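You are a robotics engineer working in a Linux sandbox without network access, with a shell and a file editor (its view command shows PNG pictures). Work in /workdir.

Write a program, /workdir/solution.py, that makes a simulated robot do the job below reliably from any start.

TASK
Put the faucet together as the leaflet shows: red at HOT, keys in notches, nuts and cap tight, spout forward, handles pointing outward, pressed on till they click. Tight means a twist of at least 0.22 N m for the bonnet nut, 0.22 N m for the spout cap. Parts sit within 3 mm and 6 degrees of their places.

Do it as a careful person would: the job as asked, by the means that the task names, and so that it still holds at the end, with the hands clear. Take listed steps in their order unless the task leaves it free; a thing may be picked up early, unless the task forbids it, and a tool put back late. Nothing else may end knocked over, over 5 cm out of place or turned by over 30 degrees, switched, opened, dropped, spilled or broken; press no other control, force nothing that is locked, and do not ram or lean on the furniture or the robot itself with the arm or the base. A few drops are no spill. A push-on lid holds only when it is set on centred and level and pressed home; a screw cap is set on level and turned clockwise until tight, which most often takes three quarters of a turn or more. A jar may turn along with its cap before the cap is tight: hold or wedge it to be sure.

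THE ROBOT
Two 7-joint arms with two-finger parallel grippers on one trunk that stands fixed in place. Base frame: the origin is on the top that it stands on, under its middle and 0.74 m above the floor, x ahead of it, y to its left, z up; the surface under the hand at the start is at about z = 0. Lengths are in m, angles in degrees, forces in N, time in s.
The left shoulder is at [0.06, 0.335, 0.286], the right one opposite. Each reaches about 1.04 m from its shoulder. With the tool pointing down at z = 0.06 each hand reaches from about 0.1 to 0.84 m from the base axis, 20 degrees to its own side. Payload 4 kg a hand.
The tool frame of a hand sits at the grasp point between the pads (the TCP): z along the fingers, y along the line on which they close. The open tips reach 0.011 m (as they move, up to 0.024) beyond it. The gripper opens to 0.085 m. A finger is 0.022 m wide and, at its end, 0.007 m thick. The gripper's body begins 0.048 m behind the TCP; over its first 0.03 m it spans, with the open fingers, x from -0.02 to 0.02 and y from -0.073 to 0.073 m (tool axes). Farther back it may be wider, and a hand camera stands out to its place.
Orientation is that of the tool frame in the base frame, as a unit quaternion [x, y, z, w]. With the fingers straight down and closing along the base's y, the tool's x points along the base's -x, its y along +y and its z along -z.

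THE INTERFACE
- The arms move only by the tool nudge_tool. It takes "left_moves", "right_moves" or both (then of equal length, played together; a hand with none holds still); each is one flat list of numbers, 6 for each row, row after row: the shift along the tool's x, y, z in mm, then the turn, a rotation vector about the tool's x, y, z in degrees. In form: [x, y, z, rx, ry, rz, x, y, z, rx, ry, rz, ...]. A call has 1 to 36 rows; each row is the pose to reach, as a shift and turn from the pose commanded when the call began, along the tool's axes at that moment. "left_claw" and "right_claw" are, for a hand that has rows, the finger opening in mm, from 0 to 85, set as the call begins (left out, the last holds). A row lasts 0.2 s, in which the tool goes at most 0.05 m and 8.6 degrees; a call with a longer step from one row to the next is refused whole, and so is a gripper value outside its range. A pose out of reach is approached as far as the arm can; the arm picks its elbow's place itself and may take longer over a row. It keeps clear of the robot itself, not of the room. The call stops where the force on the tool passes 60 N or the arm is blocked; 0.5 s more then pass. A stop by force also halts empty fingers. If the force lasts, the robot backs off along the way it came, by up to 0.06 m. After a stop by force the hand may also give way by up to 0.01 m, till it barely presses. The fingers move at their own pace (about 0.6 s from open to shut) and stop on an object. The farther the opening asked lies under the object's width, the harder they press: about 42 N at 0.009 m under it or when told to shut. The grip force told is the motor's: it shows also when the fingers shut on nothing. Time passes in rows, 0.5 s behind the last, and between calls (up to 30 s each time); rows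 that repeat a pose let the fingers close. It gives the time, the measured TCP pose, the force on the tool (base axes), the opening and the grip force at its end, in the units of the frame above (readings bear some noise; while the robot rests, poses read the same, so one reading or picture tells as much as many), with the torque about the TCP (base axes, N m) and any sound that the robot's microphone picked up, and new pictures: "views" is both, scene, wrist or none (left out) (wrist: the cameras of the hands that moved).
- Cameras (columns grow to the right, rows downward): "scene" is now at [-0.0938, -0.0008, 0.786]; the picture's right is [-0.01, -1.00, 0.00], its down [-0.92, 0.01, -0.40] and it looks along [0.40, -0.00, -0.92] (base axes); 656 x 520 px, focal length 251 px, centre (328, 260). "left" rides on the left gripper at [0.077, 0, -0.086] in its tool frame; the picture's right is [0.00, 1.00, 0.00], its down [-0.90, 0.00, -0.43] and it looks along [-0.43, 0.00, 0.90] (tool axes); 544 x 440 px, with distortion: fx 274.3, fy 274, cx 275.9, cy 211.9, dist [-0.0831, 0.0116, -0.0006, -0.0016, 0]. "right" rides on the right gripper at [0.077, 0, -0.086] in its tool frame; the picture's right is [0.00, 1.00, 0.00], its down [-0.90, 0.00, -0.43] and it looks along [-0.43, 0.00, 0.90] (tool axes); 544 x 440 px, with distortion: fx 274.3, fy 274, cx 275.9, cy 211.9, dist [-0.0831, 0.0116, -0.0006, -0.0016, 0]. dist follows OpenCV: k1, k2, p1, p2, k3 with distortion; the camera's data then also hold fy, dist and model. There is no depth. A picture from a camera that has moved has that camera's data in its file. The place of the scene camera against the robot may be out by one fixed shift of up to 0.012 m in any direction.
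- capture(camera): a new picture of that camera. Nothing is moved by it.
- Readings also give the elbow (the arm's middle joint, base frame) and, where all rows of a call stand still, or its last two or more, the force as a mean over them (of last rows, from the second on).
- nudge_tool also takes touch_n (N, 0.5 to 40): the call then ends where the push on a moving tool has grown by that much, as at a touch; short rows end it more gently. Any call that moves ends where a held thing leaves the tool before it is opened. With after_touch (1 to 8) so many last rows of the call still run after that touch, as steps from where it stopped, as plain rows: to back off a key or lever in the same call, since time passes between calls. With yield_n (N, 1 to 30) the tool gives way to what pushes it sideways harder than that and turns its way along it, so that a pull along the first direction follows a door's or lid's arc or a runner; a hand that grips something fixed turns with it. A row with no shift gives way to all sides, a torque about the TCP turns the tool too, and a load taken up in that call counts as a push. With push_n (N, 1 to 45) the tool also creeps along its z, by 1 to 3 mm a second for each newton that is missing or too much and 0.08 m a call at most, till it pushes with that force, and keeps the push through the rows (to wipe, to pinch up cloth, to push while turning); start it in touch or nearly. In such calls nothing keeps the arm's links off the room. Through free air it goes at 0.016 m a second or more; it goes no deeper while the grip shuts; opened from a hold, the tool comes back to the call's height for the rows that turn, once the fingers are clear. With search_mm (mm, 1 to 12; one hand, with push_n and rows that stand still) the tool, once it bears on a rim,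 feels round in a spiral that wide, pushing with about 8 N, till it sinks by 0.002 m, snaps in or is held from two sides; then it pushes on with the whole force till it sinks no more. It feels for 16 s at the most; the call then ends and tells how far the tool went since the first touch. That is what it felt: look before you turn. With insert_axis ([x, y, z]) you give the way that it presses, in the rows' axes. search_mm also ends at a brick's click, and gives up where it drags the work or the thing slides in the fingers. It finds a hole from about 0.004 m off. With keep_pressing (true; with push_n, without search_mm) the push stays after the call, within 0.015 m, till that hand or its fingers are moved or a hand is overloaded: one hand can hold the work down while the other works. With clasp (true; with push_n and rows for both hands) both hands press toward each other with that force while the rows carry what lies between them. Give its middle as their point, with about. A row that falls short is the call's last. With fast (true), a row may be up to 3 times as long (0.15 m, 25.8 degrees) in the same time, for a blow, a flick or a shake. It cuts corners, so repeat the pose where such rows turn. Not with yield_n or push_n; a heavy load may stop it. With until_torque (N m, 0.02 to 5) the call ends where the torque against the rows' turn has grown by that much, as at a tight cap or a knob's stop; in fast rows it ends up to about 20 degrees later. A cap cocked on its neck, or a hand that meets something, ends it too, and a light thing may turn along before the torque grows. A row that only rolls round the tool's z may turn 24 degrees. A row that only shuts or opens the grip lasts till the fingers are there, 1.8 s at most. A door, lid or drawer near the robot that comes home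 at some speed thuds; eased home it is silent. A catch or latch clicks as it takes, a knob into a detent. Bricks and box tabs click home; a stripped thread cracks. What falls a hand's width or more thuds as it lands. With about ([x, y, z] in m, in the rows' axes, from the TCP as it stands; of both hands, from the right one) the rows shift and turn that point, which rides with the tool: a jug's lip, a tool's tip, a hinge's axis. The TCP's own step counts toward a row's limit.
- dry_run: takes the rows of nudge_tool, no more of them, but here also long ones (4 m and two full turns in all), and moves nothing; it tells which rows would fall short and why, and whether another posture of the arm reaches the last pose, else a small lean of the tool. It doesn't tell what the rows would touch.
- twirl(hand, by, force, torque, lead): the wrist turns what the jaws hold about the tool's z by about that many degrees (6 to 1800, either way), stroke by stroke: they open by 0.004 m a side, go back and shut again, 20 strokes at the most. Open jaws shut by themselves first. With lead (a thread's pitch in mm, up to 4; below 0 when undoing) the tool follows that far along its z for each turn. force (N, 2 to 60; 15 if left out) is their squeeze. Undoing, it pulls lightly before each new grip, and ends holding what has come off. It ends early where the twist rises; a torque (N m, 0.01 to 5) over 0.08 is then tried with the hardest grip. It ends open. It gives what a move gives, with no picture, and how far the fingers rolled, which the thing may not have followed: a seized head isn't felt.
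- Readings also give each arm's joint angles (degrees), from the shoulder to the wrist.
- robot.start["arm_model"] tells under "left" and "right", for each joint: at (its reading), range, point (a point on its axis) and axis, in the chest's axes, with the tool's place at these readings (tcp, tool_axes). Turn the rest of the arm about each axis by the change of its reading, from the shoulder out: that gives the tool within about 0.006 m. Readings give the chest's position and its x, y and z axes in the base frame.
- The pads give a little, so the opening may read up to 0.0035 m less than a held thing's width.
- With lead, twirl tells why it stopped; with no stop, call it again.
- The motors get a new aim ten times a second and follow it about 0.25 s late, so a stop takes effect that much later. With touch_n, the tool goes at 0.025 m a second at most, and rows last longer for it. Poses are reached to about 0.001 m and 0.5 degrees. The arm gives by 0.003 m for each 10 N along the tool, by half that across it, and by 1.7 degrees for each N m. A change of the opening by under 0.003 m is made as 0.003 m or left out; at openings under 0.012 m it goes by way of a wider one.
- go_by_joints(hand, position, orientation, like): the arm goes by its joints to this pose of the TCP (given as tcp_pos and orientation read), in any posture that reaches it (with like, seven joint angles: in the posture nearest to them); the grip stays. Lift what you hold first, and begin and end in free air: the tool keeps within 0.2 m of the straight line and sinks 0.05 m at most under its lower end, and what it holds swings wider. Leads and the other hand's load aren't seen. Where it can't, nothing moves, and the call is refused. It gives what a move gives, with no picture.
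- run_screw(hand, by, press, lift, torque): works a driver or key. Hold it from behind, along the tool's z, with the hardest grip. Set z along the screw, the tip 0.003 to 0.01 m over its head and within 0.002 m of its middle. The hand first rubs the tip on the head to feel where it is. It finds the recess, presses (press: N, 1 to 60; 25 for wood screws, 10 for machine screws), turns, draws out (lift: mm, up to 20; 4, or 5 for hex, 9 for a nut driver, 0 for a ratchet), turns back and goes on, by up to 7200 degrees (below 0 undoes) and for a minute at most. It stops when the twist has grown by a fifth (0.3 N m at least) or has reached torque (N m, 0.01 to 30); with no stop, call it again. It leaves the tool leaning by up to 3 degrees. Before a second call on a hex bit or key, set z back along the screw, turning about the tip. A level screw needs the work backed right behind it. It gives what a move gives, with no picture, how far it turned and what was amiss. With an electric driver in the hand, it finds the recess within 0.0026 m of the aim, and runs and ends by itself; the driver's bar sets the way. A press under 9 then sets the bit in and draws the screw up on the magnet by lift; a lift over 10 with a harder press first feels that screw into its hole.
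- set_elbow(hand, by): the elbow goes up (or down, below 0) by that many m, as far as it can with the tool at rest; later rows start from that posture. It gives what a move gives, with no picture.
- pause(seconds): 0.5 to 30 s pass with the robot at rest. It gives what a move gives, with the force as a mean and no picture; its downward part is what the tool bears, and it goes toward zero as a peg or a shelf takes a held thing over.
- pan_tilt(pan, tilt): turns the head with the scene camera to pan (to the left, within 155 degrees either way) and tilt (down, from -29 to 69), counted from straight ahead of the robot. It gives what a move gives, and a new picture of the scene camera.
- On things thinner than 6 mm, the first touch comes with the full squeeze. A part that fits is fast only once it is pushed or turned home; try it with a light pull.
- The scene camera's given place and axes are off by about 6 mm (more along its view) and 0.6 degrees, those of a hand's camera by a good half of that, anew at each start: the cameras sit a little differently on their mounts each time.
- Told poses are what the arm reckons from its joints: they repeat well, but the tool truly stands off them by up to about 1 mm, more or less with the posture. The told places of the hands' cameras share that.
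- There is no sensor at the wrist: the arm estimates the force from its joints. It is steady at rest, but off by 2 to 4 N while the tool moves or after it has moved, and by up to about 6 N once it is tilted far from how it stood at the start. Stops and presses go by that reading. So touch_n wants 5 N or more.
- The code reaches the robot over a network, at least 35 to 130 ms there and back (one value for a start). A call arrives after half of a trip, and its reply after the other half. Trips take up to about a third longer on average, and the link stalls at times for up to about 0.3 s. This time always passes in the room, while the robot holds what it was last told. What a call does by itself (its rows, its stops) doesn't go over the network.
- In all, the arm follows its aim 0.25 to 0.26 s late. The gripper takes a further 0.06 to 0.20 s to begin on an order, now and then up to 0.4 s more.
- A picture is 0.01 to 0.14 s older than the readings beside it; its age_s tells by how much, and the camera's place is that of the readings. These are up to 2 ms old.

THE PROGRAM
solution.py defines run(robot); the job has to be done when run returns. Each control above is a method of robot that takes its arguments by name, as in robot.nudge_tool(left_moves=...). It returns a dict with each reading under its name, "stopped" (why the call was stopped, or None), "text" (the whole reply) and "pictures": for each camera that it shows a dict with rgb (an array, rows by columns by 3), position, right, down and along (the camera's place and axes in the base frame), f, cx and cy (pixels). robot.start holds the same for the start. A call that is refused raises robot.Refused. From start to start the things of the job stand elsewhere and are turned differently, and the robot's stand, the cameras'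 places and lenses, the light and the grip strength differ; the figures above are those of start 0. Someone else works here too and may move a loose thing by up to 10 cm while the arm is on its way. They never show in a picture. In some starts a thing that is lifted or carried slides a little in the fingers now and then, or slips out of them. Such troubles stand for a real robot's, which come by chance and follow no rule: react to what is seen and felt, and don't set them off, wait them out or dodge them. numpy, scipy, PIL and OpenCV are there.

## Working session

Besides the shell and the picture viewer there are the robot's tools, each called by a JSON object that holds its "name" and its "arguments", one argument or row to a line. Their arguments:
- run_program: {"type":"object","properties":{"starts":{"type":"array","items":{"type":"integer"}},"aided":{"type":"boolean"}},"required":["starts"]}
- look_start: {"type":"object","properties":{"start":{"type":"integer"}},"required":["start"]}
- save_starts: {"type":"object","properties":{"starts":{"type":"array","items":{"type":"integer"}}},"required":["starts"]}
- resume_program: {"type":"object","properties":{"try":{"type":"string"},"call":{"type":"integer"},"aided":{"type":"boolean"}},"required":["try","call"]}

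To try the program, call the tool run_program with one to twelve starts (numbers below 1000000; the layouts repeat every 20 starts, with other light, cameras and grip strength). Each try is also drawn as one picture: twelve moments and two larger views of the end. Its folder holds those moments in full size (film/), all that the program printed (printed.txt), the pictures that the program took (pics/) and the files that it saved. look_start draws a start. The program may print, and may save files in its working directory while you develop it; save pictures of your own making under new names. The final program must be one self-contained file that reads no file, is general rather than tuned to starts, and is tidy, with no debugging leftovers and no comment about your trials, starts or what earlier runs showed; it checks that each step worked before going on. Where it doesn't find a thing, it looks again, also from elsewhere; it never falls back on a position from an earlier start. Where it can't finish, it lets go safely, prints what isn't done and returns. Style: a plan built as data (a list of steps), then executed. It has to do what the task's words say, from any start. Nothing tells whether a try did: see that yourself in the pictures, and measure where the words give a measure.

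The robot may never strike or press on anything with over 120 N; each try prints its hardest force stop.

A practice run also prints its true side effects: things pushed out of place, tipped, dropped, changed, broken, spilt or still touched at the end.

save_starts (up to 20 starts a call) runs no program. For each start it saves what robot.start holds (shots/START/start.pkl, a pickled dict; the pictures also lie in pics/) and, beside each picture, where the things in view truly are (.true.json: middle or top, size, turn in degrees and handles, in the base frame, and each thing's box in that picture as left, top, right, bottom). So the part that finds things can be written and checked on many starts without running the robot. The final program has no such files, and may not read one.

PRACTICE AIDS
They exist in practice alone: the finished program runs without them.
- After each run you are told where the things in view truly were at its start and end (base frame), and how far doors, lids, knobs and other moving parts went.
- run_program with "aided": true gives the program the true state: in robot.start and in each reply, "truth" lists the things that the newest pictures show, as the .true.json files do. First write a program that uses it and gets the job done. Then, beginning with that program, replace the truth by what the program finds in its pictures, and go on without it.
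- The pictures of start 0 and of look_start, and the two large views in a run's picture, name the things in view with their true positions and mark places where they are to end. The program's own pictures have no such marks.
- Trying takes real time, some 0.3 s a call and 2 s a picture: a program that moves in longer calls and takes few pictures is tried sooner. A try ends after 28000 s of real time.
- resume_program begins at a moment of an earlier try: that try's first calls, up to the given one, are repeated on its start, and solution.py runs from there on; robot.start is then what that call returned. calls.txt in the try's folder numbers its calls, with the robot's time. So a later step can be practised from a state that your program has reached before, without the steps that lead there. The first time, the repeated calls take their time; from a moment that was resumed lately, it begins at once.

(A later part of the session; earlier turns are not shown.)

```bash
cd /workdir && cat src/c_models.py src/d_view.py
```

```text
# ---------------------------------------------------------------- the things of the job
# A part's origin is the middle of its foot; keys, levers and the spout's tube lie along its x.
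# The body's x points away from the user and its y toward HOT.

SEAT_Y = 101.6


def cartridge(colour):
    shapes = [lathe(colour, (0, 9.7), (35.3, 9.7)), lathe('brass', (35.3, 4.8), (60.3, 4.8))]
    key = Thing('key', [Block('white', (9, 13.6), (-1.9, 1.9), (19, 32.5))])
    grasps = (round_grasps(10, 42, [0]) + round_grasps(10, 43, [-20, 20]) + round_grasps(10, 44.5, [-45, -35, 35, 45])
              + round_grasps(19.5, 8, [-90, -70, 70, 90], bite=4))
    for grasp in grasps:
        grasp.penalty += 0.4 * (1 - grasp.tool[0, 0])
    return Thing(f'{colour} cartridge', shapes, [UPRIGHT, turn(Y, -90)], grasps, True, key, berth=0.002)


def nut():
    shapes = [lathe('chrome', (0, 19.7), (20, 19.6), rims=(0,)),
              lathe('chrome', (20, 19.6), (24, 19.4), bore=5.9, rims=(-1,))]
    grasps = (round_grasps(38.5, 5, [0]) + round_grasps(38.5, 10, [-45, -20, 20, 45], final=False)
              + round_grasps(38.5, 14, [-135, 135]) + round_grasps(38.5, 12, [-90, 90], bite=6))
    return Thing('bonnet nut', shapes, [UPRIGHT, turn(Y, 90), turn(Y, 180)], grasps, True)


def diverter():
    shapes = [lathe('white', (0, 7.3), (24.2, 7.3)), lathe('white', (24.2, 5.9), (40, 5.9))]
    grasps = (round_grasps(12, 29.5, [0]) + round_grasps(12, 33, [-20, 20]) + round_grasps(12, 31, [-35, 35])
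              + round_grasps(14.5, 11, [-45, 45], bite=-2.5) + round_grasps(14.5, 12, [-90, 90], bite=4))
    return Thing('diverter', shapes, [UPRIGHT, turn(Y, 90)], grasps, True)


def ring():
    grasps = round_grasps(44, 1.7, [0]) + round_grasps(44, 4.5, [-15, 15], penalty=1)
    return Thing('bearing ring', [lathe('dark', (0, 21.9), (7.7, 21.9), bore=14.6)], [UPRIGHT], grasps, True)


def spout():
    path = [(19, 24.4), (40, 31.3), (70, 44.4), (120, 70.8), (148, 84.6), (169, 87.3), (182, 79.3), (188.5, 47)]
    shapes = [lathe('chrome', (0, 20.7), (49.5, 20.7), bore=14),
              Tube('chrome', *[(x, 0, z, 9.5) for x, z in path], rims=(-1,))]
    grasps = [Grasp(shift(70 * MM, 0, 44.4 * MM) @ turn((0.9, 0, 0.435), roll), spin, 19, pitch, 12 - abs(roll) / 15,
                    penalty=abs(roll) / 25 + (spin == 0))
              for spin in (0, 180) for roll in (0, -20, 20, -45, 45, -90, 90) for pitch in (0, -20, 20)]
    rests = [UPRIGHT, turn(Y, 14), turn(X, 90), turn(X, -90)]
    return Thing('spout', shapes, rests, grasps, set_downs=rests[1:])


def cap():
    shapes = [lathe('chrome', (0, 20), (25, 20)), lathe('chrome', (25, 20), (30.4, 17), rims=(-1,)),
              lathe('chrome', (30.4, 17), (33.2, 8), (34, 0.1), rims=())]
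    grasps = (round_grasps(39.5, 8, [0]) + round_grasps(39.5, 10, [-45, -20, 20, 45], final=False)
              + round_grasps(39.5, 16, [-135, 135]) + round_grasps(39.5, 13, [-90, 90], bite=6))
    return Thing('spout cap', shapes, [UPRIGHT, turn(Y, 90), turn(Y, 180)], grasps, True)


def handle(colour):
    shapes = [lathe('chrome', (0, 18.6), (33.4, 10.5)), lathe(colour, (33.4, 8.8), (34.5, 8.8), rims=(-1,)),
              Block('chrome', (8, 71.8), (-6.5, 6.5), (22.6, 31.3), bevel=3.3)]
    grasps = [Grasp(shift(x * MM, 0, 27 * MM), spin, 12.7, pitch, 8, penalty=(x - 29) / 20 + (spin == 0) / 2)
              for x, lean in ((29, 20), (45, 40), (60, 40)) for spin in (0, 180) for pitch in range(-lean, 41, 20)]
    grasps += [Grasp(shift(x * MM, 0, 27 * MM) @ turn(X, roll), spin, width, pitch, 4) for x in (35, 55)
               for roll, width in ((-90, 8.7), (90, 8.7), (180, 12.7)) for spin in (0, 180) for pitch in (0, -20, 20)]
    rests = [UPRIGHT, turn(X, 101), turn(X, -101), turn(Y, 176)]
    tipping = [UPRIGHT] + [turn(X, side * roll) for roll in (28, 101, 130) for side in (1, -1)]
    return Thing(f'{colour} handle', shapes, rests, grasps, set_downs=tipping)


def body():
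    shapes = [Block('brown', (-60, 60), (-150, 150), (0, 52), bevel=3),
              Block('chrome', (-26.2, 26.2), (-131, 131), (45, 72), bevel=4),
              lathe('brass', (72, 13.1), (142, 13.1), bore=8.7, rims=(-1,))]
    for y in (SEAT_Y, -SEAT_Y):
        shapes += [lathe('brass', (72, 14.5), (97.2, 14.5), at=(0, y), bore=10.7, rims=(-1,)),
                   Block('white', (-56.1, -33.7), (y - 30.3, y + 30.3), (52.2, 52.4))]
    return Thing('faucet body', shapes)


def board():
    shapes = [Block('wood', (-144.5, 144.5), (-149.5, 149.5), (0, 9)),
              lathe('wood', (9, 12.8), (41, 12.8), at=(109.7, 115.2), rims=(-1,)),
              lathe('wood', (9, 16), (60.5, 16), at=(-76, 115.2), bore=12.2, rims=(-1,))]
    return Thing('board', shapes)


def leaflet():
    shapes = [Block('white', (0, 3), (-210, 210), (8, 305)), Block('white', (0, 3), (-20, 20), (0, 8))]
    return Thing('leaflet', shapes, [turn(Y, 30)], berth=0.01)


def robot_stand():
    shapes = [lathe('white', (0, 50), (340, 54), at=(60, y)) for y in (335, -335)]
    shapes += [lathe('dark', (0, 49), (50, 49)), Block('dark', (-50, 73), (-34, 34), (50, 92)),
               Tube('dark', (0, 0, 60, 24), (-160, 0, 760, 28)), Block('dark', (-210, -50), (-80, 80), (720, 880))]
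    return Thing('robot', shapes, berth=0.004)


# ---------------------------------------------------------------- pictures

TONE_MIX = np.float32([[0.3, 0.5, 0.2], [1, 0, -1], [-0.5, 1, -0.5]])
POWER = 1.6
COLOURS = {  # middle and spread of brightness, warmth and greenness, counted from the table's
    'table': ((-0.1, 0, 0), (0.5, 0.04, 0.016)),
    'wood': ((0.05, 0.58, -0.02), (0.45, 0.12, 0.028)),
    'brown': ((-0.35, 0.62, -0.06), (0.3, 0.14, 0.04)),
    'brass': ((-0.3, 1.15, 0.21), (0.7, 0.35, 0.09)),
    'red': ((-0.6, 1.0, -0.42), (0.6, 0.32, 0.12)),
    'blue': ((-0.6, -0.62, -0.15), (0.6, 0.26, 0.07)),
    'white': ((0.4, 0.14, -0.07), (0.45, 0.1, 0.026)),
    'chrome': ((0.35, 0.16, -0.06), (0.5, 0.09, 0.025)),
    'dark': ((-0.75, 0.03, -0.075), (0.3, 0.08, 0.028)),
}


class Camera:
    """What is known about one camera: how it truly sits against its told place, and how it renders the table."""

    def __init__(self):
        self.error = np.eye(4)
        self.table_tone = np.float32([4.7, 0.03, 0.09])


def sample(image, pixels, interpolation=cv2.INTER_LINEAR):
    """The image's values at a table of pixel positions."""
    return cv2.remap(image, pixels.astype(np.float32), None, interpolation)


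class View:
    """A picture, with the pose of its camera and the parts of the robot that are in it."""

    def __init__(self, picture, camera, robot_balls=np.empty((0, 4))):
        self.rgb, self.camera = picture['rgb'], camera
        axes = Rotation.from_matrix(np.array([picture['right'], picture['down'], picture['along']]).T)
        self.told = frame(picture['position'], axes.as_matrix())
        self.focal = np.array([picture['f'], picture.get('fy', picture['f'])])
        self.middle = np.array([picture['cx'], picture['cy']])
        self.lens = picture.get('dist', np.zeros(5))
        self.likenesses = {}
        self.size = np.array(self.rgb.shape[1::-1])
        self.robot_depth = np.full(self.rgb.shape[:2], 9.0, np.float32)
        depths = carry_back(self.pose, robot_balls[:, :3])[:, 2]
        for i in np.argsort(-depths):
            if depths[i] > robot_balls[i, 3]:
                centre = np.round(self.project(robot_balls[i, :3])).astype(int).tolist()
                cv2.circle(self.robot_depth, centre, int(self.focal[0] * robot_balls[i, 3] / depths[i]), depths[i], -1)

    @property
    def pose(self):
        return self.told @ self.camera.error

    @property
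    def eye(self):
        return self.pose[:3, 3]

    def project(self, points):
        local = carry_back(self.pose, points)
        depth = np.maximum(local[..., 2], MM)
        x, y = local[..., 0] / depth, local[..., 1] / depth
        k1, k2, p1, p2, k3 = self.lens
        rr = np.minimum(x * x + y * y, 2.5)
        swell = 1 + rr * (k1 + rr * (k2 + rr * k3))
        bent = [x * swell + 2 * p1 * x * y + p2 * (rr + 2 * x * x), y * swell + 2 * p2 * x * y + p1 * (rr + 2 * y * y)]
        return np.stack(bent, -1) * self.focal + self.middle

    def shows(self, points):
        """Which points are in the picture and not behind the robot."""
        pixels, depths = self.project(points), carry_back(self.pose, points)[..., 2]
        column, row = np.moveaxis(np.clip(pixels + 0.5, 0, self.size - 1).astype(int), -1, 0)
        within = np.all((pixels > 3) & (pixels < self.size - 4), -1)
        return within & (depths > 0.03) & (depths < self.robot_depth[row, column])

    def beside(self, things):
        """Per pixel: 1 where none of the things is."""
        free = np.ones(self.rgb.shape[:2], np.float32)
        for thing, shape in ((thing, shape) for thing in things for shape in thing.shapes):
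            points = carry(thing.pose, np.vstack([shape.edges, thinned(shape.skin, 300)])[:, :3])
            local = carry_back(self.pose, points)
            ahead = local[:, 2] > 0.65 * length(local[:, :2])
            if ahead.any() and shape.distance(carry_back(thing.pose, self.eye[None])) > 0:
                cv2.fillConvexPoly(free, cv2.convexHull(np.round(self.project(points[ahead])).astype(np.int32)), 0)
        return cv2.erode(free, np.ones((5, 5)))

    def pixel_size(self, points):
        return length(points - self.eye) / self.focal[0]

    @cached_property
    def tones(self):
        """Per pixel: log brightness, warmth (red against blue) and greenness, counted from the table's."""
        tones = np.log(cv2.GaussianBlur(self.rgb.astype(np.float32), (0, 0), 0.8) + 12) @ TONE_MIX.T
        bright, warm, green = tones[::3, ::3].reshape(-1, 3).T
        table = (bright > 4.1) & (np.abs(warm) < 0.2) & (green > 0.05)
        if table.mean() > 0.02:
            self.camera.table_tone = np.median([bright[table], warm[table], green[table]], 1)
        return tones - self.camera.table_tone

    def likeness(self, colour):
        """Per pixel, from 0 to 1: how well it matches one of COLOURS. Chrome may mirror almost any."""
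        if colour not in self.likenesses:
            middle, spread = np.float32(COLOURS[colour])
            near = 1 / (1 + (length((self.tones - middle) / spread) / 2) ** 4)
            if colour == 'chrome':
                near = (0.65 + 0.35 * near) * (1 - self.likeness('wood'))
            self.likenesses[colour] = near if colour == 'table' else near * (1 - self.likeness('table'))
        return self.likenesses[colour]

    @cached_property
    def lines(self):
        """Per pixel: the direction of an edge there, as a vector at twice its angle; sharp, blurred and more so."""
        dx, dy = self.slopes
        xx, yy, xy = (cv2.GaussianBlur((a * b).sum(2), (0, 0), 0.6) for a, b in ((dx, dx), (dy, dy), (dx, dy)))
        floor = 0.018 ** 2 + 2 * np.median(xx + yy)
        field = np.stack([xx - yy, 2 * xy], -1) / (xx + yy + floor)[..., None]
        return [field] + [cv2.GaussianBlur(field, (0, 0), blur) for blur in (1.5, 3.5)]

    @cached_property
    def slopes(self):
        """The picture's gradients to the right and downward, as shares of the brightness round about."""
        light = cv2.GaussianBlur(self.rgb.astype(np.float32) ** POWER, (0, 0), 0.6)
        level = cv2.GaussianBlur(light.mean(2), (0, 0), 6)[..., None] + 15 ** POWER
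        mixed = light @ (TONE_MIX.T * np.float32([1, 0.8, 1.5]))
        return [cv2.Scharr(mixed, -1, *way) / (32 * POWER * level) for way in ((1, 0), (0, 1))]

    def normals(self, edges):
        """The unit normals of model edges in the picture."""
        way = unit(self.project(edges[:, :3] + 0.1 * MM * edges[:, 3:]) - self.project(edges[:, :3]))
        return np.c_[way[:, 1], -way[:, 0]]

    def edge_offsets(self, points, normals, reach):
        """How many pixels along its normal each point is from the likeliest edge, and how clear that edge is."""
        steps = np.arange(-reach - 0.5, reach + 0.6, 0.5)
        pixels = self.project(points)[:, None] + normals[:, None] * steps[:, None]
        dx, dy = (sample(slope, pixels, cv2.INTER_CUBIC) for slope in self.slopes)
        nx, ny = normals.T[:, :, None, None]
        across, along = length(dx * nx + dy * ny), length(dx * ny - dy * nx)
        before, here, after = across[:, :-2], across[:, 1:-1], across[:, 2:]
        clear = np.maximum(here - 1.5 * along[:, 1:-1], 0) * ((here >= before) & (here > after))
        best = np.argmax(np.sqrt(clear) * np.exp(-0.7 * (steps[1:-1] / reach) ** 2), 1)
        before, here, after, clear = (a[np.arange(len(points)), best] for a in (before, here, after, clear))
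        offsets = steps[best + 1] + 0.25 * (before - after) / np.minimum(before - 2 * here + after, -1e-6)
        return np.clip(offsets, -reach - 1, reach + 1), clear ** 2 / (clear ** 2 + 0.03 ** 2)
```

```bash
cd /workdir && cat src/e_match.py
```

```text
# ---------------------------------------------------------------- matching models to pictures

def slack(shifts=(0, 0, 0), turns=(0, 0, 0), axes=np.eye(3)):
    """The ways in which a pose may be off, one in each column: by mm along and by degrees about the axes."""
    ways = block_diag(axes * np.multiply(shifts, MM), axes * np.radians(turns))
    return ways[:, ways.any(0)]


def showing(thing, pose, view, screens=(), count=200):
    """The edges, spots and spot colours of a thing that neither the robot nor one of the screens hides in a view."""
    edges, spots, colours = thing.seen_from(view.eye, pose, count)
    points = np.vstack([edges[:, :3], spots])
    shows = view.shows(points)
    for screen in screens:
        shows[shows] = ~screen.hides(carry_back(screen.pose, points[shows]), carry_back(screen.pose, view.eye))
    on_edge, on_spot = shows[:len(edges)], shows[len(edges):]
    return edges[on_edge], spots[on_spot], colours[on_spot]


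def edge_equations(edges, view, reach):
    """For each edge point: its distance to the picture's edge, how that changes as it moves, and its weight."""
    points, normals = edges[:, :3], view.normals(edges)
    offsets, clear = view.edge_offsets(points, normals, reach)
    moved = view.project(points[:, None] + 0.1 * MM * np.eye(3)) - view.project(points)[:, None]
    gradients = np.einsum('ijk,ik->ij', moved, normals) / (0.1 * MM)
    covered = len(np.unique(np.round(view.project(points) / 4), axis=0))
    return offsets, gradients, clear * covered / len(points)


def robust_solution(table, spread, pull, scale):
    """The change within spread of pull that best solves rows of (offset, weight, gradient), discounting outliers."""
    offsets, weights, rows = table[:, 0], table[:, 1], table[:, 2:] @ spread
    prior, amounts = np.linalg.lstsq(spread, pull, rcond=None)[0], np.zeros(spread.shape[1])
    for width in np.geomspace(3 * scale, scale, 5):
        trusted = rows.T * weights / (1 + ((offsets - rows @ amounts) / width) ** 2) ** 2
        amounts = np.linalg.solve(trusted @ rows + np.eye(len(amounts)), trusted @ offsets + prior)
    return spread @ amounts


def fit(thing, pose, views, spread, screens=(), reaches=(4, 3, 2, 1.5), expected=None, pivot=None):
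    """The pose near the given one at which the thing's edges lie on those in the views."""
    expected, pivot = pose if expected is None else expected, thing.middle if pivot is None else pivot
    for reach in reaches:
        equations = [np.empty((0, 8))]
        for view in views:
            edges = showing(thing, pose, view, screens, 300)[0]
            if len(edges):
                offsets, gradients, weights = edge_equations(edges, view, reach)
                levers = edges[:, :3] - carry(pose, pivot)
                equations.append(np.c_[offsets, weights, gradients, np.cross(levers, gradients)])
        change = robust_solution(np.vstack(equations), spread, difference(expected, pose, pivot), reach / 2)
        pose = displaced(pose, change, pivot)
    return pose


def calibrate(thing, views, spread):
    """Finds the pose of a fixed thing together with the mounting error of the camera that took the views."""
    camera, expected = views[0].camera, thing.pose
    spread = block_diag(spread, slack((3, 3, 5), (0.45, 0.45, 0.45)))
    for reach in (8, 6, 4, 3, 2, 1.5, 1.5):
        equations = [np.empty((0, 14))]
        for view in views:
            edges = showing(thing, thing.pose, view, count=600)[0]
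            if len(edges):
                offsets, gradients, weights = edge_equations(edges, view, reach)
                axes, points = view.pose[:3, :3], edges[:, :3]
                equations.append(np.c_[offsets, weights, gradients, np.cross(points - thing.pose[:3, 3], gradients),
                                       -gradients @ axes, -np.cross(points - view.eye, gradients) @ axes])
        pull = np.r_[difference(expected, thing.pose), difference(np.eye(4), camera.error)]
        change = robust_solution(np.vstack(equations), spread, pull, reach / 2)
        thing.pose = displaced(thing.pose, change[:6])
        camera.error = camera.error @ displaced(np.eye(4), change[6:])


def agreement(thing, pose, views, screens=(), changes=np.zeros((1, 6)), blur=0):
    """How well the views agree with the thing at each change of a pose (0 to 1), and how many pixels say so."""
    centre, turns = carry(pose, thing.middle), Rotation.from_rotvec(changes[:, 3:]).as_matrix()
    total, amount = np.zeros(len(changes)), 0
    for view in views:
        edges, spots, colours = showing(thing, pose, view, screens, 110)
        if len(edges) < 6:
            continue
        points = np.vstack([edges[:, :3], spots])
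        pixels = view.project((points - centre) @ turns.transpose(0, 2, 1) + centre + changes[:, None, :3])
        nx, ny = view.normals(edges).T
        along = sample(view.lines[blur], pixels[:, :len(edges)]) * np.c_[nx * nx - ny * ny, 2 * nx * ny]
        score = along.sum(2).mean(1)
        if len(spots):
            score = 0.6 * score + 0.4 * np.mean([
                sample(view.likeness(colour), pixels[:, len(edges):][:, colours == colour]).mean(1)
                for colour in set(colours)], 0)
        covered = len(np.unique(np.round(view.project(edges[:, :3]) / 2), axis=0))
        total, amount = total + covered * score, amount + covered
    return total / max(amount, 1), amount


def polish(thing, pose, views, spread, screens=(), blurs=(2, 1, 1, 0)):
    """Climbs from a rough pose to a nearby one that agrees better with the views."""
    random = np.random.default_rng(0)
    for blur in blurs:
        changes = random.normal(size=(300, spread.shape[1])) @ spread.T
        changes[0] = 0
        scores = agreement(thing, pose, views, screens, changes, blur)[0]
        pose, spread = displaced(pose, changes[np.argmax(scores)], thing.middle), 0.5 * spread
    return pose


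def confidence(thing, pose, views, screens=()):
    """The agreement, discounted where little of the thing shows."""
    score, amount = agreement(thing, pose, views, screens)
    return score[0] * amount / (amount + 0.5 * thing.reach / MM)


def find_key(thing, pose, views):
    """The pose, turned about the thing's axis so that its white key is where the views show it, or None."""
    spins, top = np.arange(0, 360, 3), thing.key.middle + (0.7 * MM, 0, thing.key.shapes[0].half[2])
    local, evidence = np.array([carry(turn(Z, spin), top) for spin in spins]), 0
    for view in views:
        points = carry(pose, np.array([local, local * (1.4, 1.4, 1)]))
        pale, beyond = np.log(sample(view.rgb.min(2) + np.float32(12), view.project(points)))
        contrast = np.clip(pale - np.max([np.roll(pale, 7), np.roll(pale, -7), beyond], 0), -0.1, 0.5)
        evidence = evidence + contrast * view.shows(points[0]) * ~thing.hides(local, carry_back(pose, view.eye))
    evidence = evidence + np.roll(evidence, 1) + np.roll(evidence, -1)
    if evidence.max() < 0.4:
        return None
    core = Thing('core', thing.shapes)
    core.pose, about_axis = pose, slack(turns=(0, 0, 4), axes=pose[:3, :3])
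    return fit(thing.key, pose @ turn(Z, spins[np.argmax(evidence)]), views, about_axis, [core], (2, 1.5), pivot=0 * Z)


def best_views(point, views, count=3):
    return sorted((view for view in views if view.shows(point)), key=lambda view: view.pixel_size(point))[:count]


class Map:
    """Views merged into maps, seen from above, of how well each colour shows at each height over the ground."""

    def __init__(self, views, masks, area, pitch, ground):
        axes = [np.arange(low, high, pitch) for low, high in zip(*area)]
        self.views, self.masks, self.pitch, self.shape = views, masks, pitch, (len(axes[0]), len(axes[1]))
        self.cells = grid(*axes, [0])
        self.cells[:, 2] = ground(self.cells)
        self.sightings, self.layers = {}, {}

    def layer(self, colour, level):
        if level not in self.sightings:
            points, self.sightings[level] = self.cells + level * 2 * self.pitch * Z, []
            for view, mask in zip(self.views, self.masks):
                pixels = view.project(points).reshape(*self.shape, 2).astype(np.float32)
                sharpness = (view.shows(points) * (4 * MM / view.pixel_size(points)) ** 2).reshape(self.shape)
                self.sightings[level].append((view, pixels, sample(mask, pixels) * sharpness.astype(np.float32)))
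        if (colour, level) not in self.layers:
            total = sum(trust * sample(view.likeness(colour), pixels) for view, pixels, trust in self.sightings[level])
            self.layers[colour, level] = np.pad(total / (0.1 + sum(each[2] for each in self.sightings[level])), 60)
        return self.layers[colour, level]

    def mean_over(self, points, colour):
        """For each cell: the colour's mean likeness at the points, counted from that cell."""
        places = np.round(points / self.pitch * (1, 1, 0.5) + (60, 60, 0)).astype(int)
        rows, columns = self.shape
        return sum(self.layer(colour, k)[i:i + rows, j:j + columns] for i, j, k in places) / len(places)

    def likely_poses(self, thing, rests, yaws=(0, 360)):
        """Yields poses at which the maps show the thing's colours, the best first."""
        found, given = [], []
        for rest in rests:
            rest = frame(-carry(rest, thing.middle) * (1, 1, 0)) @ rest
            points, normals = carry(rest, thing.skin[:, :3]), thing.skin[:, 3:] @ rest[:3, :3].T
            telling = normals[:, 2] > np.where(thing.colours == 'chrome', 0.85, -0.3)
            groups = {colour: thinned((points - MM * normals)[telling & (thing.colours == colour)], 23)
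                      for colour in set(thing.colours[telling])}
            main = max(groups, key=lambda colour: np.sum(thing.colours == colour))
            around = points + normals * (1, 1, 0) * (self.pitch + 6 * MM)
            apart_enough = thing.distance(carry_back(rest, around)) > self.pitch + 4 * MM
            halo = thinned(around[(thing.colours == main) & apart_enough], 32)
            symmetric = thing.round and abs(rest[2, 2]) > 0.99
            for yaw in [0] if symmetric else np.arange(*yaws, np.degrees(2.5 * self.pitch / thing.reach)):
                spin = turn(Z, yaw)
                shares = {colour: self.mean_over(carry(spin, spots), colour) for colour, spots in groups.items()}
                shares[main] -= 0.7 * self.mean_over(carry(spin, halo), main)
                scores = np.prod([np.maximum(share, 0) + 0.04 for share in shares.values()], 0) ** (1 / len(shares))
                peaks = np.flatnonzero((scores == cv2.dilate(scores, np.ones((9, 9)))) & (scores > 0.1))
                found += [(scores.flat[peak], frame(self.cells[peak]) @ spin @ rest) for peak in peaks]
        for _, pose in sorted(found, key=lambda each: -each[0]):
            near = [other for other in given if length(carry(pose - other, thing.middle)) < 4 * self.pitch]
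            if len(near) < 3 and all(apart(pose, other)[1] > 50 for other in near):
                given.append(pose)
                yield pose
```

```bash
cd /workdir && cat src/f_arm.py src/g_rig.py
```

```text
# ---------------------------------------------------------------- arms and hands

CAMERA_MOUNT = shift(0.077, 0, -0.086) @ turn(Y, -25.4) @ turn(Z, 90)
UPPER_ARM, FOREARM, WRIST_TO_TCP = 0.4208, 0.3143, 0.3095
JOINT_RANGES = np.array([(-168, 168), (-120, 120), (-168, 168), (18, 142), (-110, 110), (12, 113), (-169, 169)])
WIDE_OPEN = 0.085


def hand_balls(opening):
    """The hand as rows of (x, y, z, radius) in the tool frame."""
    inner, tips, share = opening / 2 / MM, tip_reach(opening) / MM, opening / WIDE_OPEN
    finger = [(x, inner + 3.5, tips - back, 3.6) for x in (-7.5, -2.5, 2.5, 7.5) for back in (3.5, 9, 14)]
    finger += [(x, inner + 6, tips - back, 6.3) for x in (-7, 0, 7) for back in (20, 28, 36)]
    finger += [(x, inner + 8, tips - 47, 9) for x in (-10, 0, 10)] + [(x, inner + 22, tips - 51, 10) for x in (-5, 5)]
    knuckle = np.array([0, 55 + 7 * share, -64 - 24 * share, 13])
    finger += [knuckle, (knuckle + (0, inner + 22, tips - 51, 13)) / 2]
    middle = [(0, y, -68, 20) for y in (-30, -10, 10, 30)] + [(0, 0, z, 42) for z in (-105, -135)]
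    return np.vstack([finger, np.array(finger) * (1, -1, 1, 1), middle]) * MM


WRIST_BALLS = np.array([(83, 0, -100, 30), (52, 0, -128, 26), (52, -20, -168, 32), (52, 20, -168, 32),
                        (0, 0, -180, 50), (0, 0, -225, 52), (0, 0, -270, 56), (0, 0, -310, 60)]) * MM


class Arm:
    """One arm's kinematics and its last readings. Joint angles are mirrored so that both arms count alike."""

    def __init__(self, name, side):
        self.name, self.shoulder = name, np.array([0.06, side * 0.335, 0.286])
        self.signs = np.array([-side, 1, side, 1, side, 1, side])
        self.camera = Camera()
        self.tool = self.aim = self.joints = self.opening = self.force = None
        self.load = self.grip = None

    def read(self, reply):
        rotation = Rotation.from_quat(reply[f'{self.name}_orientation']).as_matrix()
        self.tool = frame(reply[f'{self.name}_tcp_pos'], rotation)
        self.joints = np.array(reply[f'{self.name}_joint angles']) * self.signs
        self.opening = reply[f'{self.name}_width']
        self.force = np.array(reply[f'{self.name}_force'])

    def posture(self, tool, twist=0.0, checked=True):
        """Joint angles that reach a tool pose with the given third joint, or None."""
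        way = carry(tool, -WRIST_TO_TCP * Z) - self.shoulder
        cosine = (way @ way - UPPER_ARM ** 2 - FOREARM ** 2) / (2 * UPPER_ARM * FOREARM)
        elbow, third = np.arccos(np.clip(cosine, -1, 1)), np.radians(twist)
        ahead, aside = FOREARM * np.sin(elbow) * np.array([np.cos(third), np.sin(third)])
        out = np.sqrt(max(way[:2] @ way[:2] - aside ** 2, 0))
        first = np.arctan2(way[1], way[0]) - np.arctan2(aside, out)
        second = np.arctan2(out, way[2]) - np.arctan2(ahead, UPPER_ARM + FOREARM * np.cos(elbow))
        upper = np.degrees([first, second, third, elbow])
        rest = (turn(Z, upper[0]) @ turn(Y, upper[1]) @ turn(Z, twist) @ turn(Y, upper[3])).T @ tool
        wrist = np.degrees([np.arctan2(rest[1, 2], rest[0, 2]), np.arccos(np.clip(rest[2, 2], -1, 1)),
                            np.arctan2(-rest[2, 1], rest[2, 0])])
        joints = np.r_[upper, wrist]
        reached = out > 0.1 and np.all((joints >= JOINT_RANGES[:, 0]) & (joints <= JOINT_RANGES[:, 1]))
        return joints if reached or not checked else None

    def skeleton(self, joints):
        """Elbows, wrists and tool poses for rows of joint angles."""
        upper = Rotation.from_euler('ZYZ', joints[:, :3], degrees=True)
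        fore = upper * Rotation.from_euler('Y', joints[:, 3:4], degrees=True)
        hand = fore * Rotation.from_euler('ZYZ', joints[:, 4:] + (0, 0, 180), degrees=True)
        elbows = self.shoulder + upper.apply(UPPER_ARM * Z)
        wrists = elbows + fore.apply(FOREARM * Z)
        tools = np.tile(np.eye(4), (len(joints), 1, 1))
        tools[:, :3, :3], tools[:, :3, 3] = hand.as_matrix(), wrists + hand.apply(WRIST_TO_TCP * Z)
        return elbows, wrists, tools

    def link_balls(self, joints):
        """Upper arm and forearm as balls, for rows of joint angles."""
        elbows, wrists, _ = self.skeleton(joints)
        centres = [self.shoulder + share * (elbows - self.shoulder) for share in np.linspace(0.45, 1, 5)]
        centres += [elbows + share * (wrists - elbows) for share in (0.2, 0.4, 0.6, 0.8)]
        return np.concatenate([np.stack(centres, 1), np.full((len(joints), len(centres), 1), 0.062)], -1)

    def balls(self, wrist=True):
        """The arm as it stands now."""
        local = np.vstack([hand_balls(self.opening), WRIST_BALLS[0 if wrist else len(WRIST_BALLS):]])
        links = self.link_balls(self.joints[None])[0]
        root = np.linspace(np.r_[self.shoulder, 0.075], links[0], 4)[:-1]
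        return np.vstack([placed(self.tool[None], local)[0], links, root])


def placed(poses, balls):
    """The balls at each of the poses."""
    centres = balls[:, :3] @ poses[:, :3, :3].transpose(0, 2, 1) + poses[:, None, :3, 3]
    return np.concatenate([centres, np.broadcast_to(balls[:, 3:], (*centres.shape[:2], 1))], -1)


def load_balls(thing, grip):
    """A thing that is held at the pose grip, as balls in the tool frame."""
    points = carry(grip, thinned(thing.skin[:, :3], 90))
    return np.c_[points, np.full(len(points), MM)]


class Room:
    """The table, the walls (rows of outward normal and distance) and the things, as obstacles."""

    def __init__(self, things):
        self.things, self.walls = things, []

    def gaps(self, balls, ignore=(), table=True):
        """The free space round each of the balls, up to 5 cm."""
        centres, radii = balls.reshape(-1, 4)[:, :3], balls.reshape(-1, 4)[:, 3]
        gaps = np.minimum(centres[:, 2] - radii if table else 1, np.full(len(radii), 0.05))
        for wall in self.walls:
            gaps = np.minimum(gaps, wall[3] - centres @ wall[:3] - radii)
        for thing in self.things:
            if thing.pose is not None and thing not in ignore:
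                near = np.flatnonzero(length(centres - thing.centre) - radii < thing.reach + 0.05)
                if len(near):
                    gap = thing.distance(carry_back(thing.pose, centres[near])) - radii[near] - thing.berth
                    gaps[near] = np.minimum(gaps[near], gap)
        return gaps.reshape(balls.shape[:-1])


# ---------------------------------------------------------------- moving and looking

TWISTS = (0, 25, -25, 50, -50)
TRAVEL_GAP = 0.018
PARKED = np.array([0, -12, 0, 45, 0, 110, 0])
TUCKED = np.array([0, -5, 0, 95, 0, 90, 0])


def effort(one, other):
    """Roughly the seconds that a move between two postures takes."""
    return np.abs((one - other) * (1, 1, 1, 1, 1, 1, 0.6)).max() / 40


class Rig:
    """The robot in its room: moves the arms clear of obstacles and takes pictures."""

    def __init__(self, robot, room):
        self.robot, self.room = robot, room
        self.arms = [Arm('left', 1), Arm('right', -1)]
        self.head = Camera()
        self.parked = set()
        self.note(robot.start)

    def note(self, reply):
        for arm in self.arms:
            arm.read(reply)
            if arm.aim is None or reply['stopped'] or np.any(np.greater(apart(arm.aim, arm.tool), (2.5 * MM, 1.5))):
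                arm.aim = arm.tool
        return reply

    def other(self, arm):
        return self.arms[arm is self.arms[0]]

    def view(self, picture, arm=None):
        balls = np.vstack([each.balls(wrist=each is not arm) for each in self.arms])
        return View(picture, arm.camera if arm else self.head, balls)

    def snap(self, arm=None):
        name = arm.name if arm else 'scene'
        return self.view(self.robot.capture(camera=name)['pictures'][name], arm)

    def turn_head(self, pan):
        reply = self.note(self.robot.pan_tilt(pan=float(pan), tilt=62))
        return self.view(reply['pictures']['scene'])

    def clearance(self, arm, joints, opening=None, ignore=(), both=True, loaded=True, ground=True):
        """The least free space round the arm and its load, for each row of joint angles."""
        local = [hand_balls(arm.opening if opening is None else opening), WRIST_BALLS]
        if loaded and arm.load:
            local, ignore = local + [load_balls(arm.load, arm.grip)], (*ignore, arm.load)
        balls = np.concatenate([placed(arm.skeleton(joints)[2], np.vstack(local)), arm.link_balls(joints)], 1)
        gaps = self.room.gaps(balls, ignore)
        if not ground:
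            gaps[balls[..., 2] - balls[..., 3] < gaps + 10 * MM] = 0.05
        if both:
            others = self.other(arm).balls()
            for other in others[others[:, 3] > 0.009]:
                gaps = np.minimum(gaps, length(balls[..., :3] - other[:3]) - balls[..., 3] - other[3] - 0.01)
        return gaps.min(1)

    def route(self, arm, goal):
        """Postures that lead from the present one to the goal with room to spare, or None."""
        def detours(joints):
            tool = arm.skeleton(joints[None])[2][0]
            raised = [arm.posture(shift(z=rise) @ tool, joints[2]) for rise in (0.06, 0.15)]
            tucked = TUCKED + np.r_[joints[0] + joints[2], np.zeros(5), np.clip(joints[6], -165, 165)]
            return [[]] + [[via] for via in raised if via is not None] + [[tucked]]

        def free(one, other):
            key = (*one, *other)
            if key not in checked:
                path = np.linspace(one, other, 3 + int(np.abs(other - one).max() / 2.5))
                checked[key] = self.clearance(arm, path).min() >= needed
            return checked[key]

        start = arm.posture(arm.tool, arm.joints[2], checked=False)
        start += np.round((arm.joints - start) / 360) * 360
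        ends = self.clearance(arm, np.array([start, goal]))
        needed, checked = min(TRAVEL_GAP, ends[0] - 2 * MM, max(ends[1] - 2 * MM, 3 * MM)), {}
        routes = [[start, *first, *second, goal] for first in detours(start) for second in detours(goal)]
        for route in sorted(routes, key=lambda r: sum(effort(a, b) + 0.5 for a, b in zip(r, r[1:]))):
            if all(free(a, b) for a, b in zip(route, route[1:])):
                return route
        return None

    def travel(self, arm, goal):
        """Takes the arm to a posture, after parking the other one."""
        self.park(self.other(arm))
        self.follow_route(arm, goal)

    def follow_route(self, arm, goal):
        route = self.route(arm, goal)
        if route is None:
            raise Setback(f'no free way for the {arm.name} arm')
        self.parked.discard(arm)
        for one, other in zip(route, route[1:]):
            legs = 1 + int(np.abs(other - one)[:6].max() / 65)
            stops = np.linspace(one, other, legs + 1)[1:]
            for joints, tool in zip(stops, arm.skeleton(stops)[2]):
                try:
                    reply = self.robot.go_by_joints(
                        hand=arm.name, position=tool[:3, 3].tolist(), like=(joints * arm.signs).tolist(),
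                        orientation=Rotation.from_matrix(tool[:3, :3]).as_quat().tolist())
                except self.robot.Refused as refusal:
                    raise Setback(f'the {arm.name} arm cannot go there: {refusal}') from None
                arm.aim = tool
                if self.note(reply)['stopped']:
                    raise Setback(f'the {arm.name} arm was stopped: {reply["stopped"]}')

    def park(self, arm):
        """Raises the arm out of the other's way and out of the head camera's view."""
        if arm in self.parked:
            return
        for heading in (0, 20, -20, 40, -40, 60, -60):
            goal = PARKED + np.r_[heading, np.zeros(5), np.clip(arm.joints[6], -165, 165)]
            if self.clearance(arm, goal[None])[0] > TRAVEL_GAP and self.route(arm, goal):
                self.follow_route(arm, goal)
                self.parked.add(arm)
                return
        raise Setback(f'no place to park the {arm.name} arm')

    def nudge(self, arm, poses, opening=None, **options):
        """Takes the tool through the poses, one row each."""
        changes = invert(arm.aim) @ np.array(poses)
        rows = np.c_[changes[:, :3, 3] / MM, Rotation.from_matrix(changes[:, :3, :3]).as_rotvec(degrees=True)]
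        options[f'{arm.name}_moves'] = rows.ravel().tolist()
        if opening is not None:
            options[f'{arm.name}_claw'] = float(opening / MM)
        reply = self.robot.nudge_tool(**options)
        arm.aim = poses[-1]
        return self.note(reply)

    def slide(self, arm, goal, stride=0.03, **options):
        """Takes the tool straight to a pose."""
        distance, angle = apart(goal, arm.aim)
        rows, change = min(36, 1 + int(max(distance / stride, angle / 7))), difference(goal, arm.aim)
        return self.nudge(arm, [displaced(arm.aim, change * (k + 1) / rows) for k in range(rows)], **options)

    def set_fingers(self, arm, opening):
        self.nudge(arm, [arm.aim], opening)

    def viewpoints(self, arm, target, distance):
        """Postures with free space round them in which the hand's camera sees the target, and their sight lines."""
        found = []
        for yaw, pitch in itertools.product(range(0, 360, 20), (0, 20, -15)):
            tool = turn(Z, yaw) @ DOWN @ turn(Y, pitch)
            sight = (tool @ CAMERA_MOUNT)[:3, :3] @ unit(np.array([0, -0.15, 1]))
            tool[:3, 3] = target - distance * sight - (tool @ CAMERA_MOUNT)[:3, 3]
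            joints = arm.posture(tool)
            if joints is not None:
                found.append((joints, sight))
        if not found:
            return []
        gaps = self.clearance(arm, np.array([joints for joints, _ in found]), WIDE_OPEN, both=False)
        lines = np.array([target - np.linspace(0.4, 0.7, 8)[:, None] * distance * sight for _, sight in found])
        in_sight = self.room.gaps(np.concatenate([lines, np.zeros((len(found), 8, 1))], -1)).min(1) > 0.005
        return [each for each, free in zip(found, (gaps > TRAVEL_GAP) & in_sight) if free]

    def look_round(self, arm, target, distances, variety=35, facing=Z):
        """Views of the target, one from each distance, the first against facing, all about variety degrees apart."""
        def merit(option):
            if not views:
                return np.degrees(np.arccos(np.clip(option[1] @ facing, -1, 1))) / 6 - effort(arm.joints, option[0])
            angles = [np.degrees(np.arccos(np.clip(option[1] @ unit(target - view.eye), -1, 1))) for view in views]
            return min(angles + [variety]) / 6 - effort(arm.joints, option[0])

        views = []
        self.park(self.other(arm))
        for distance in distances:
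            options = self.viewpoints(arm, target, distance) or self.viewpoints(arm, target, distance + 0.06)
            for joints, _ in sorted(options, key=merit, reverse=True)[:4]:
                try:
                    self.travel(arm, joints)
                except Setback:
                    continue
                if arm.opening < WIDE_OPEN - 5 * MM:
                    self.set_fingers(arm, WIDE_OPEN)
                views.append(self.snap(arm))
                break
        return views
```

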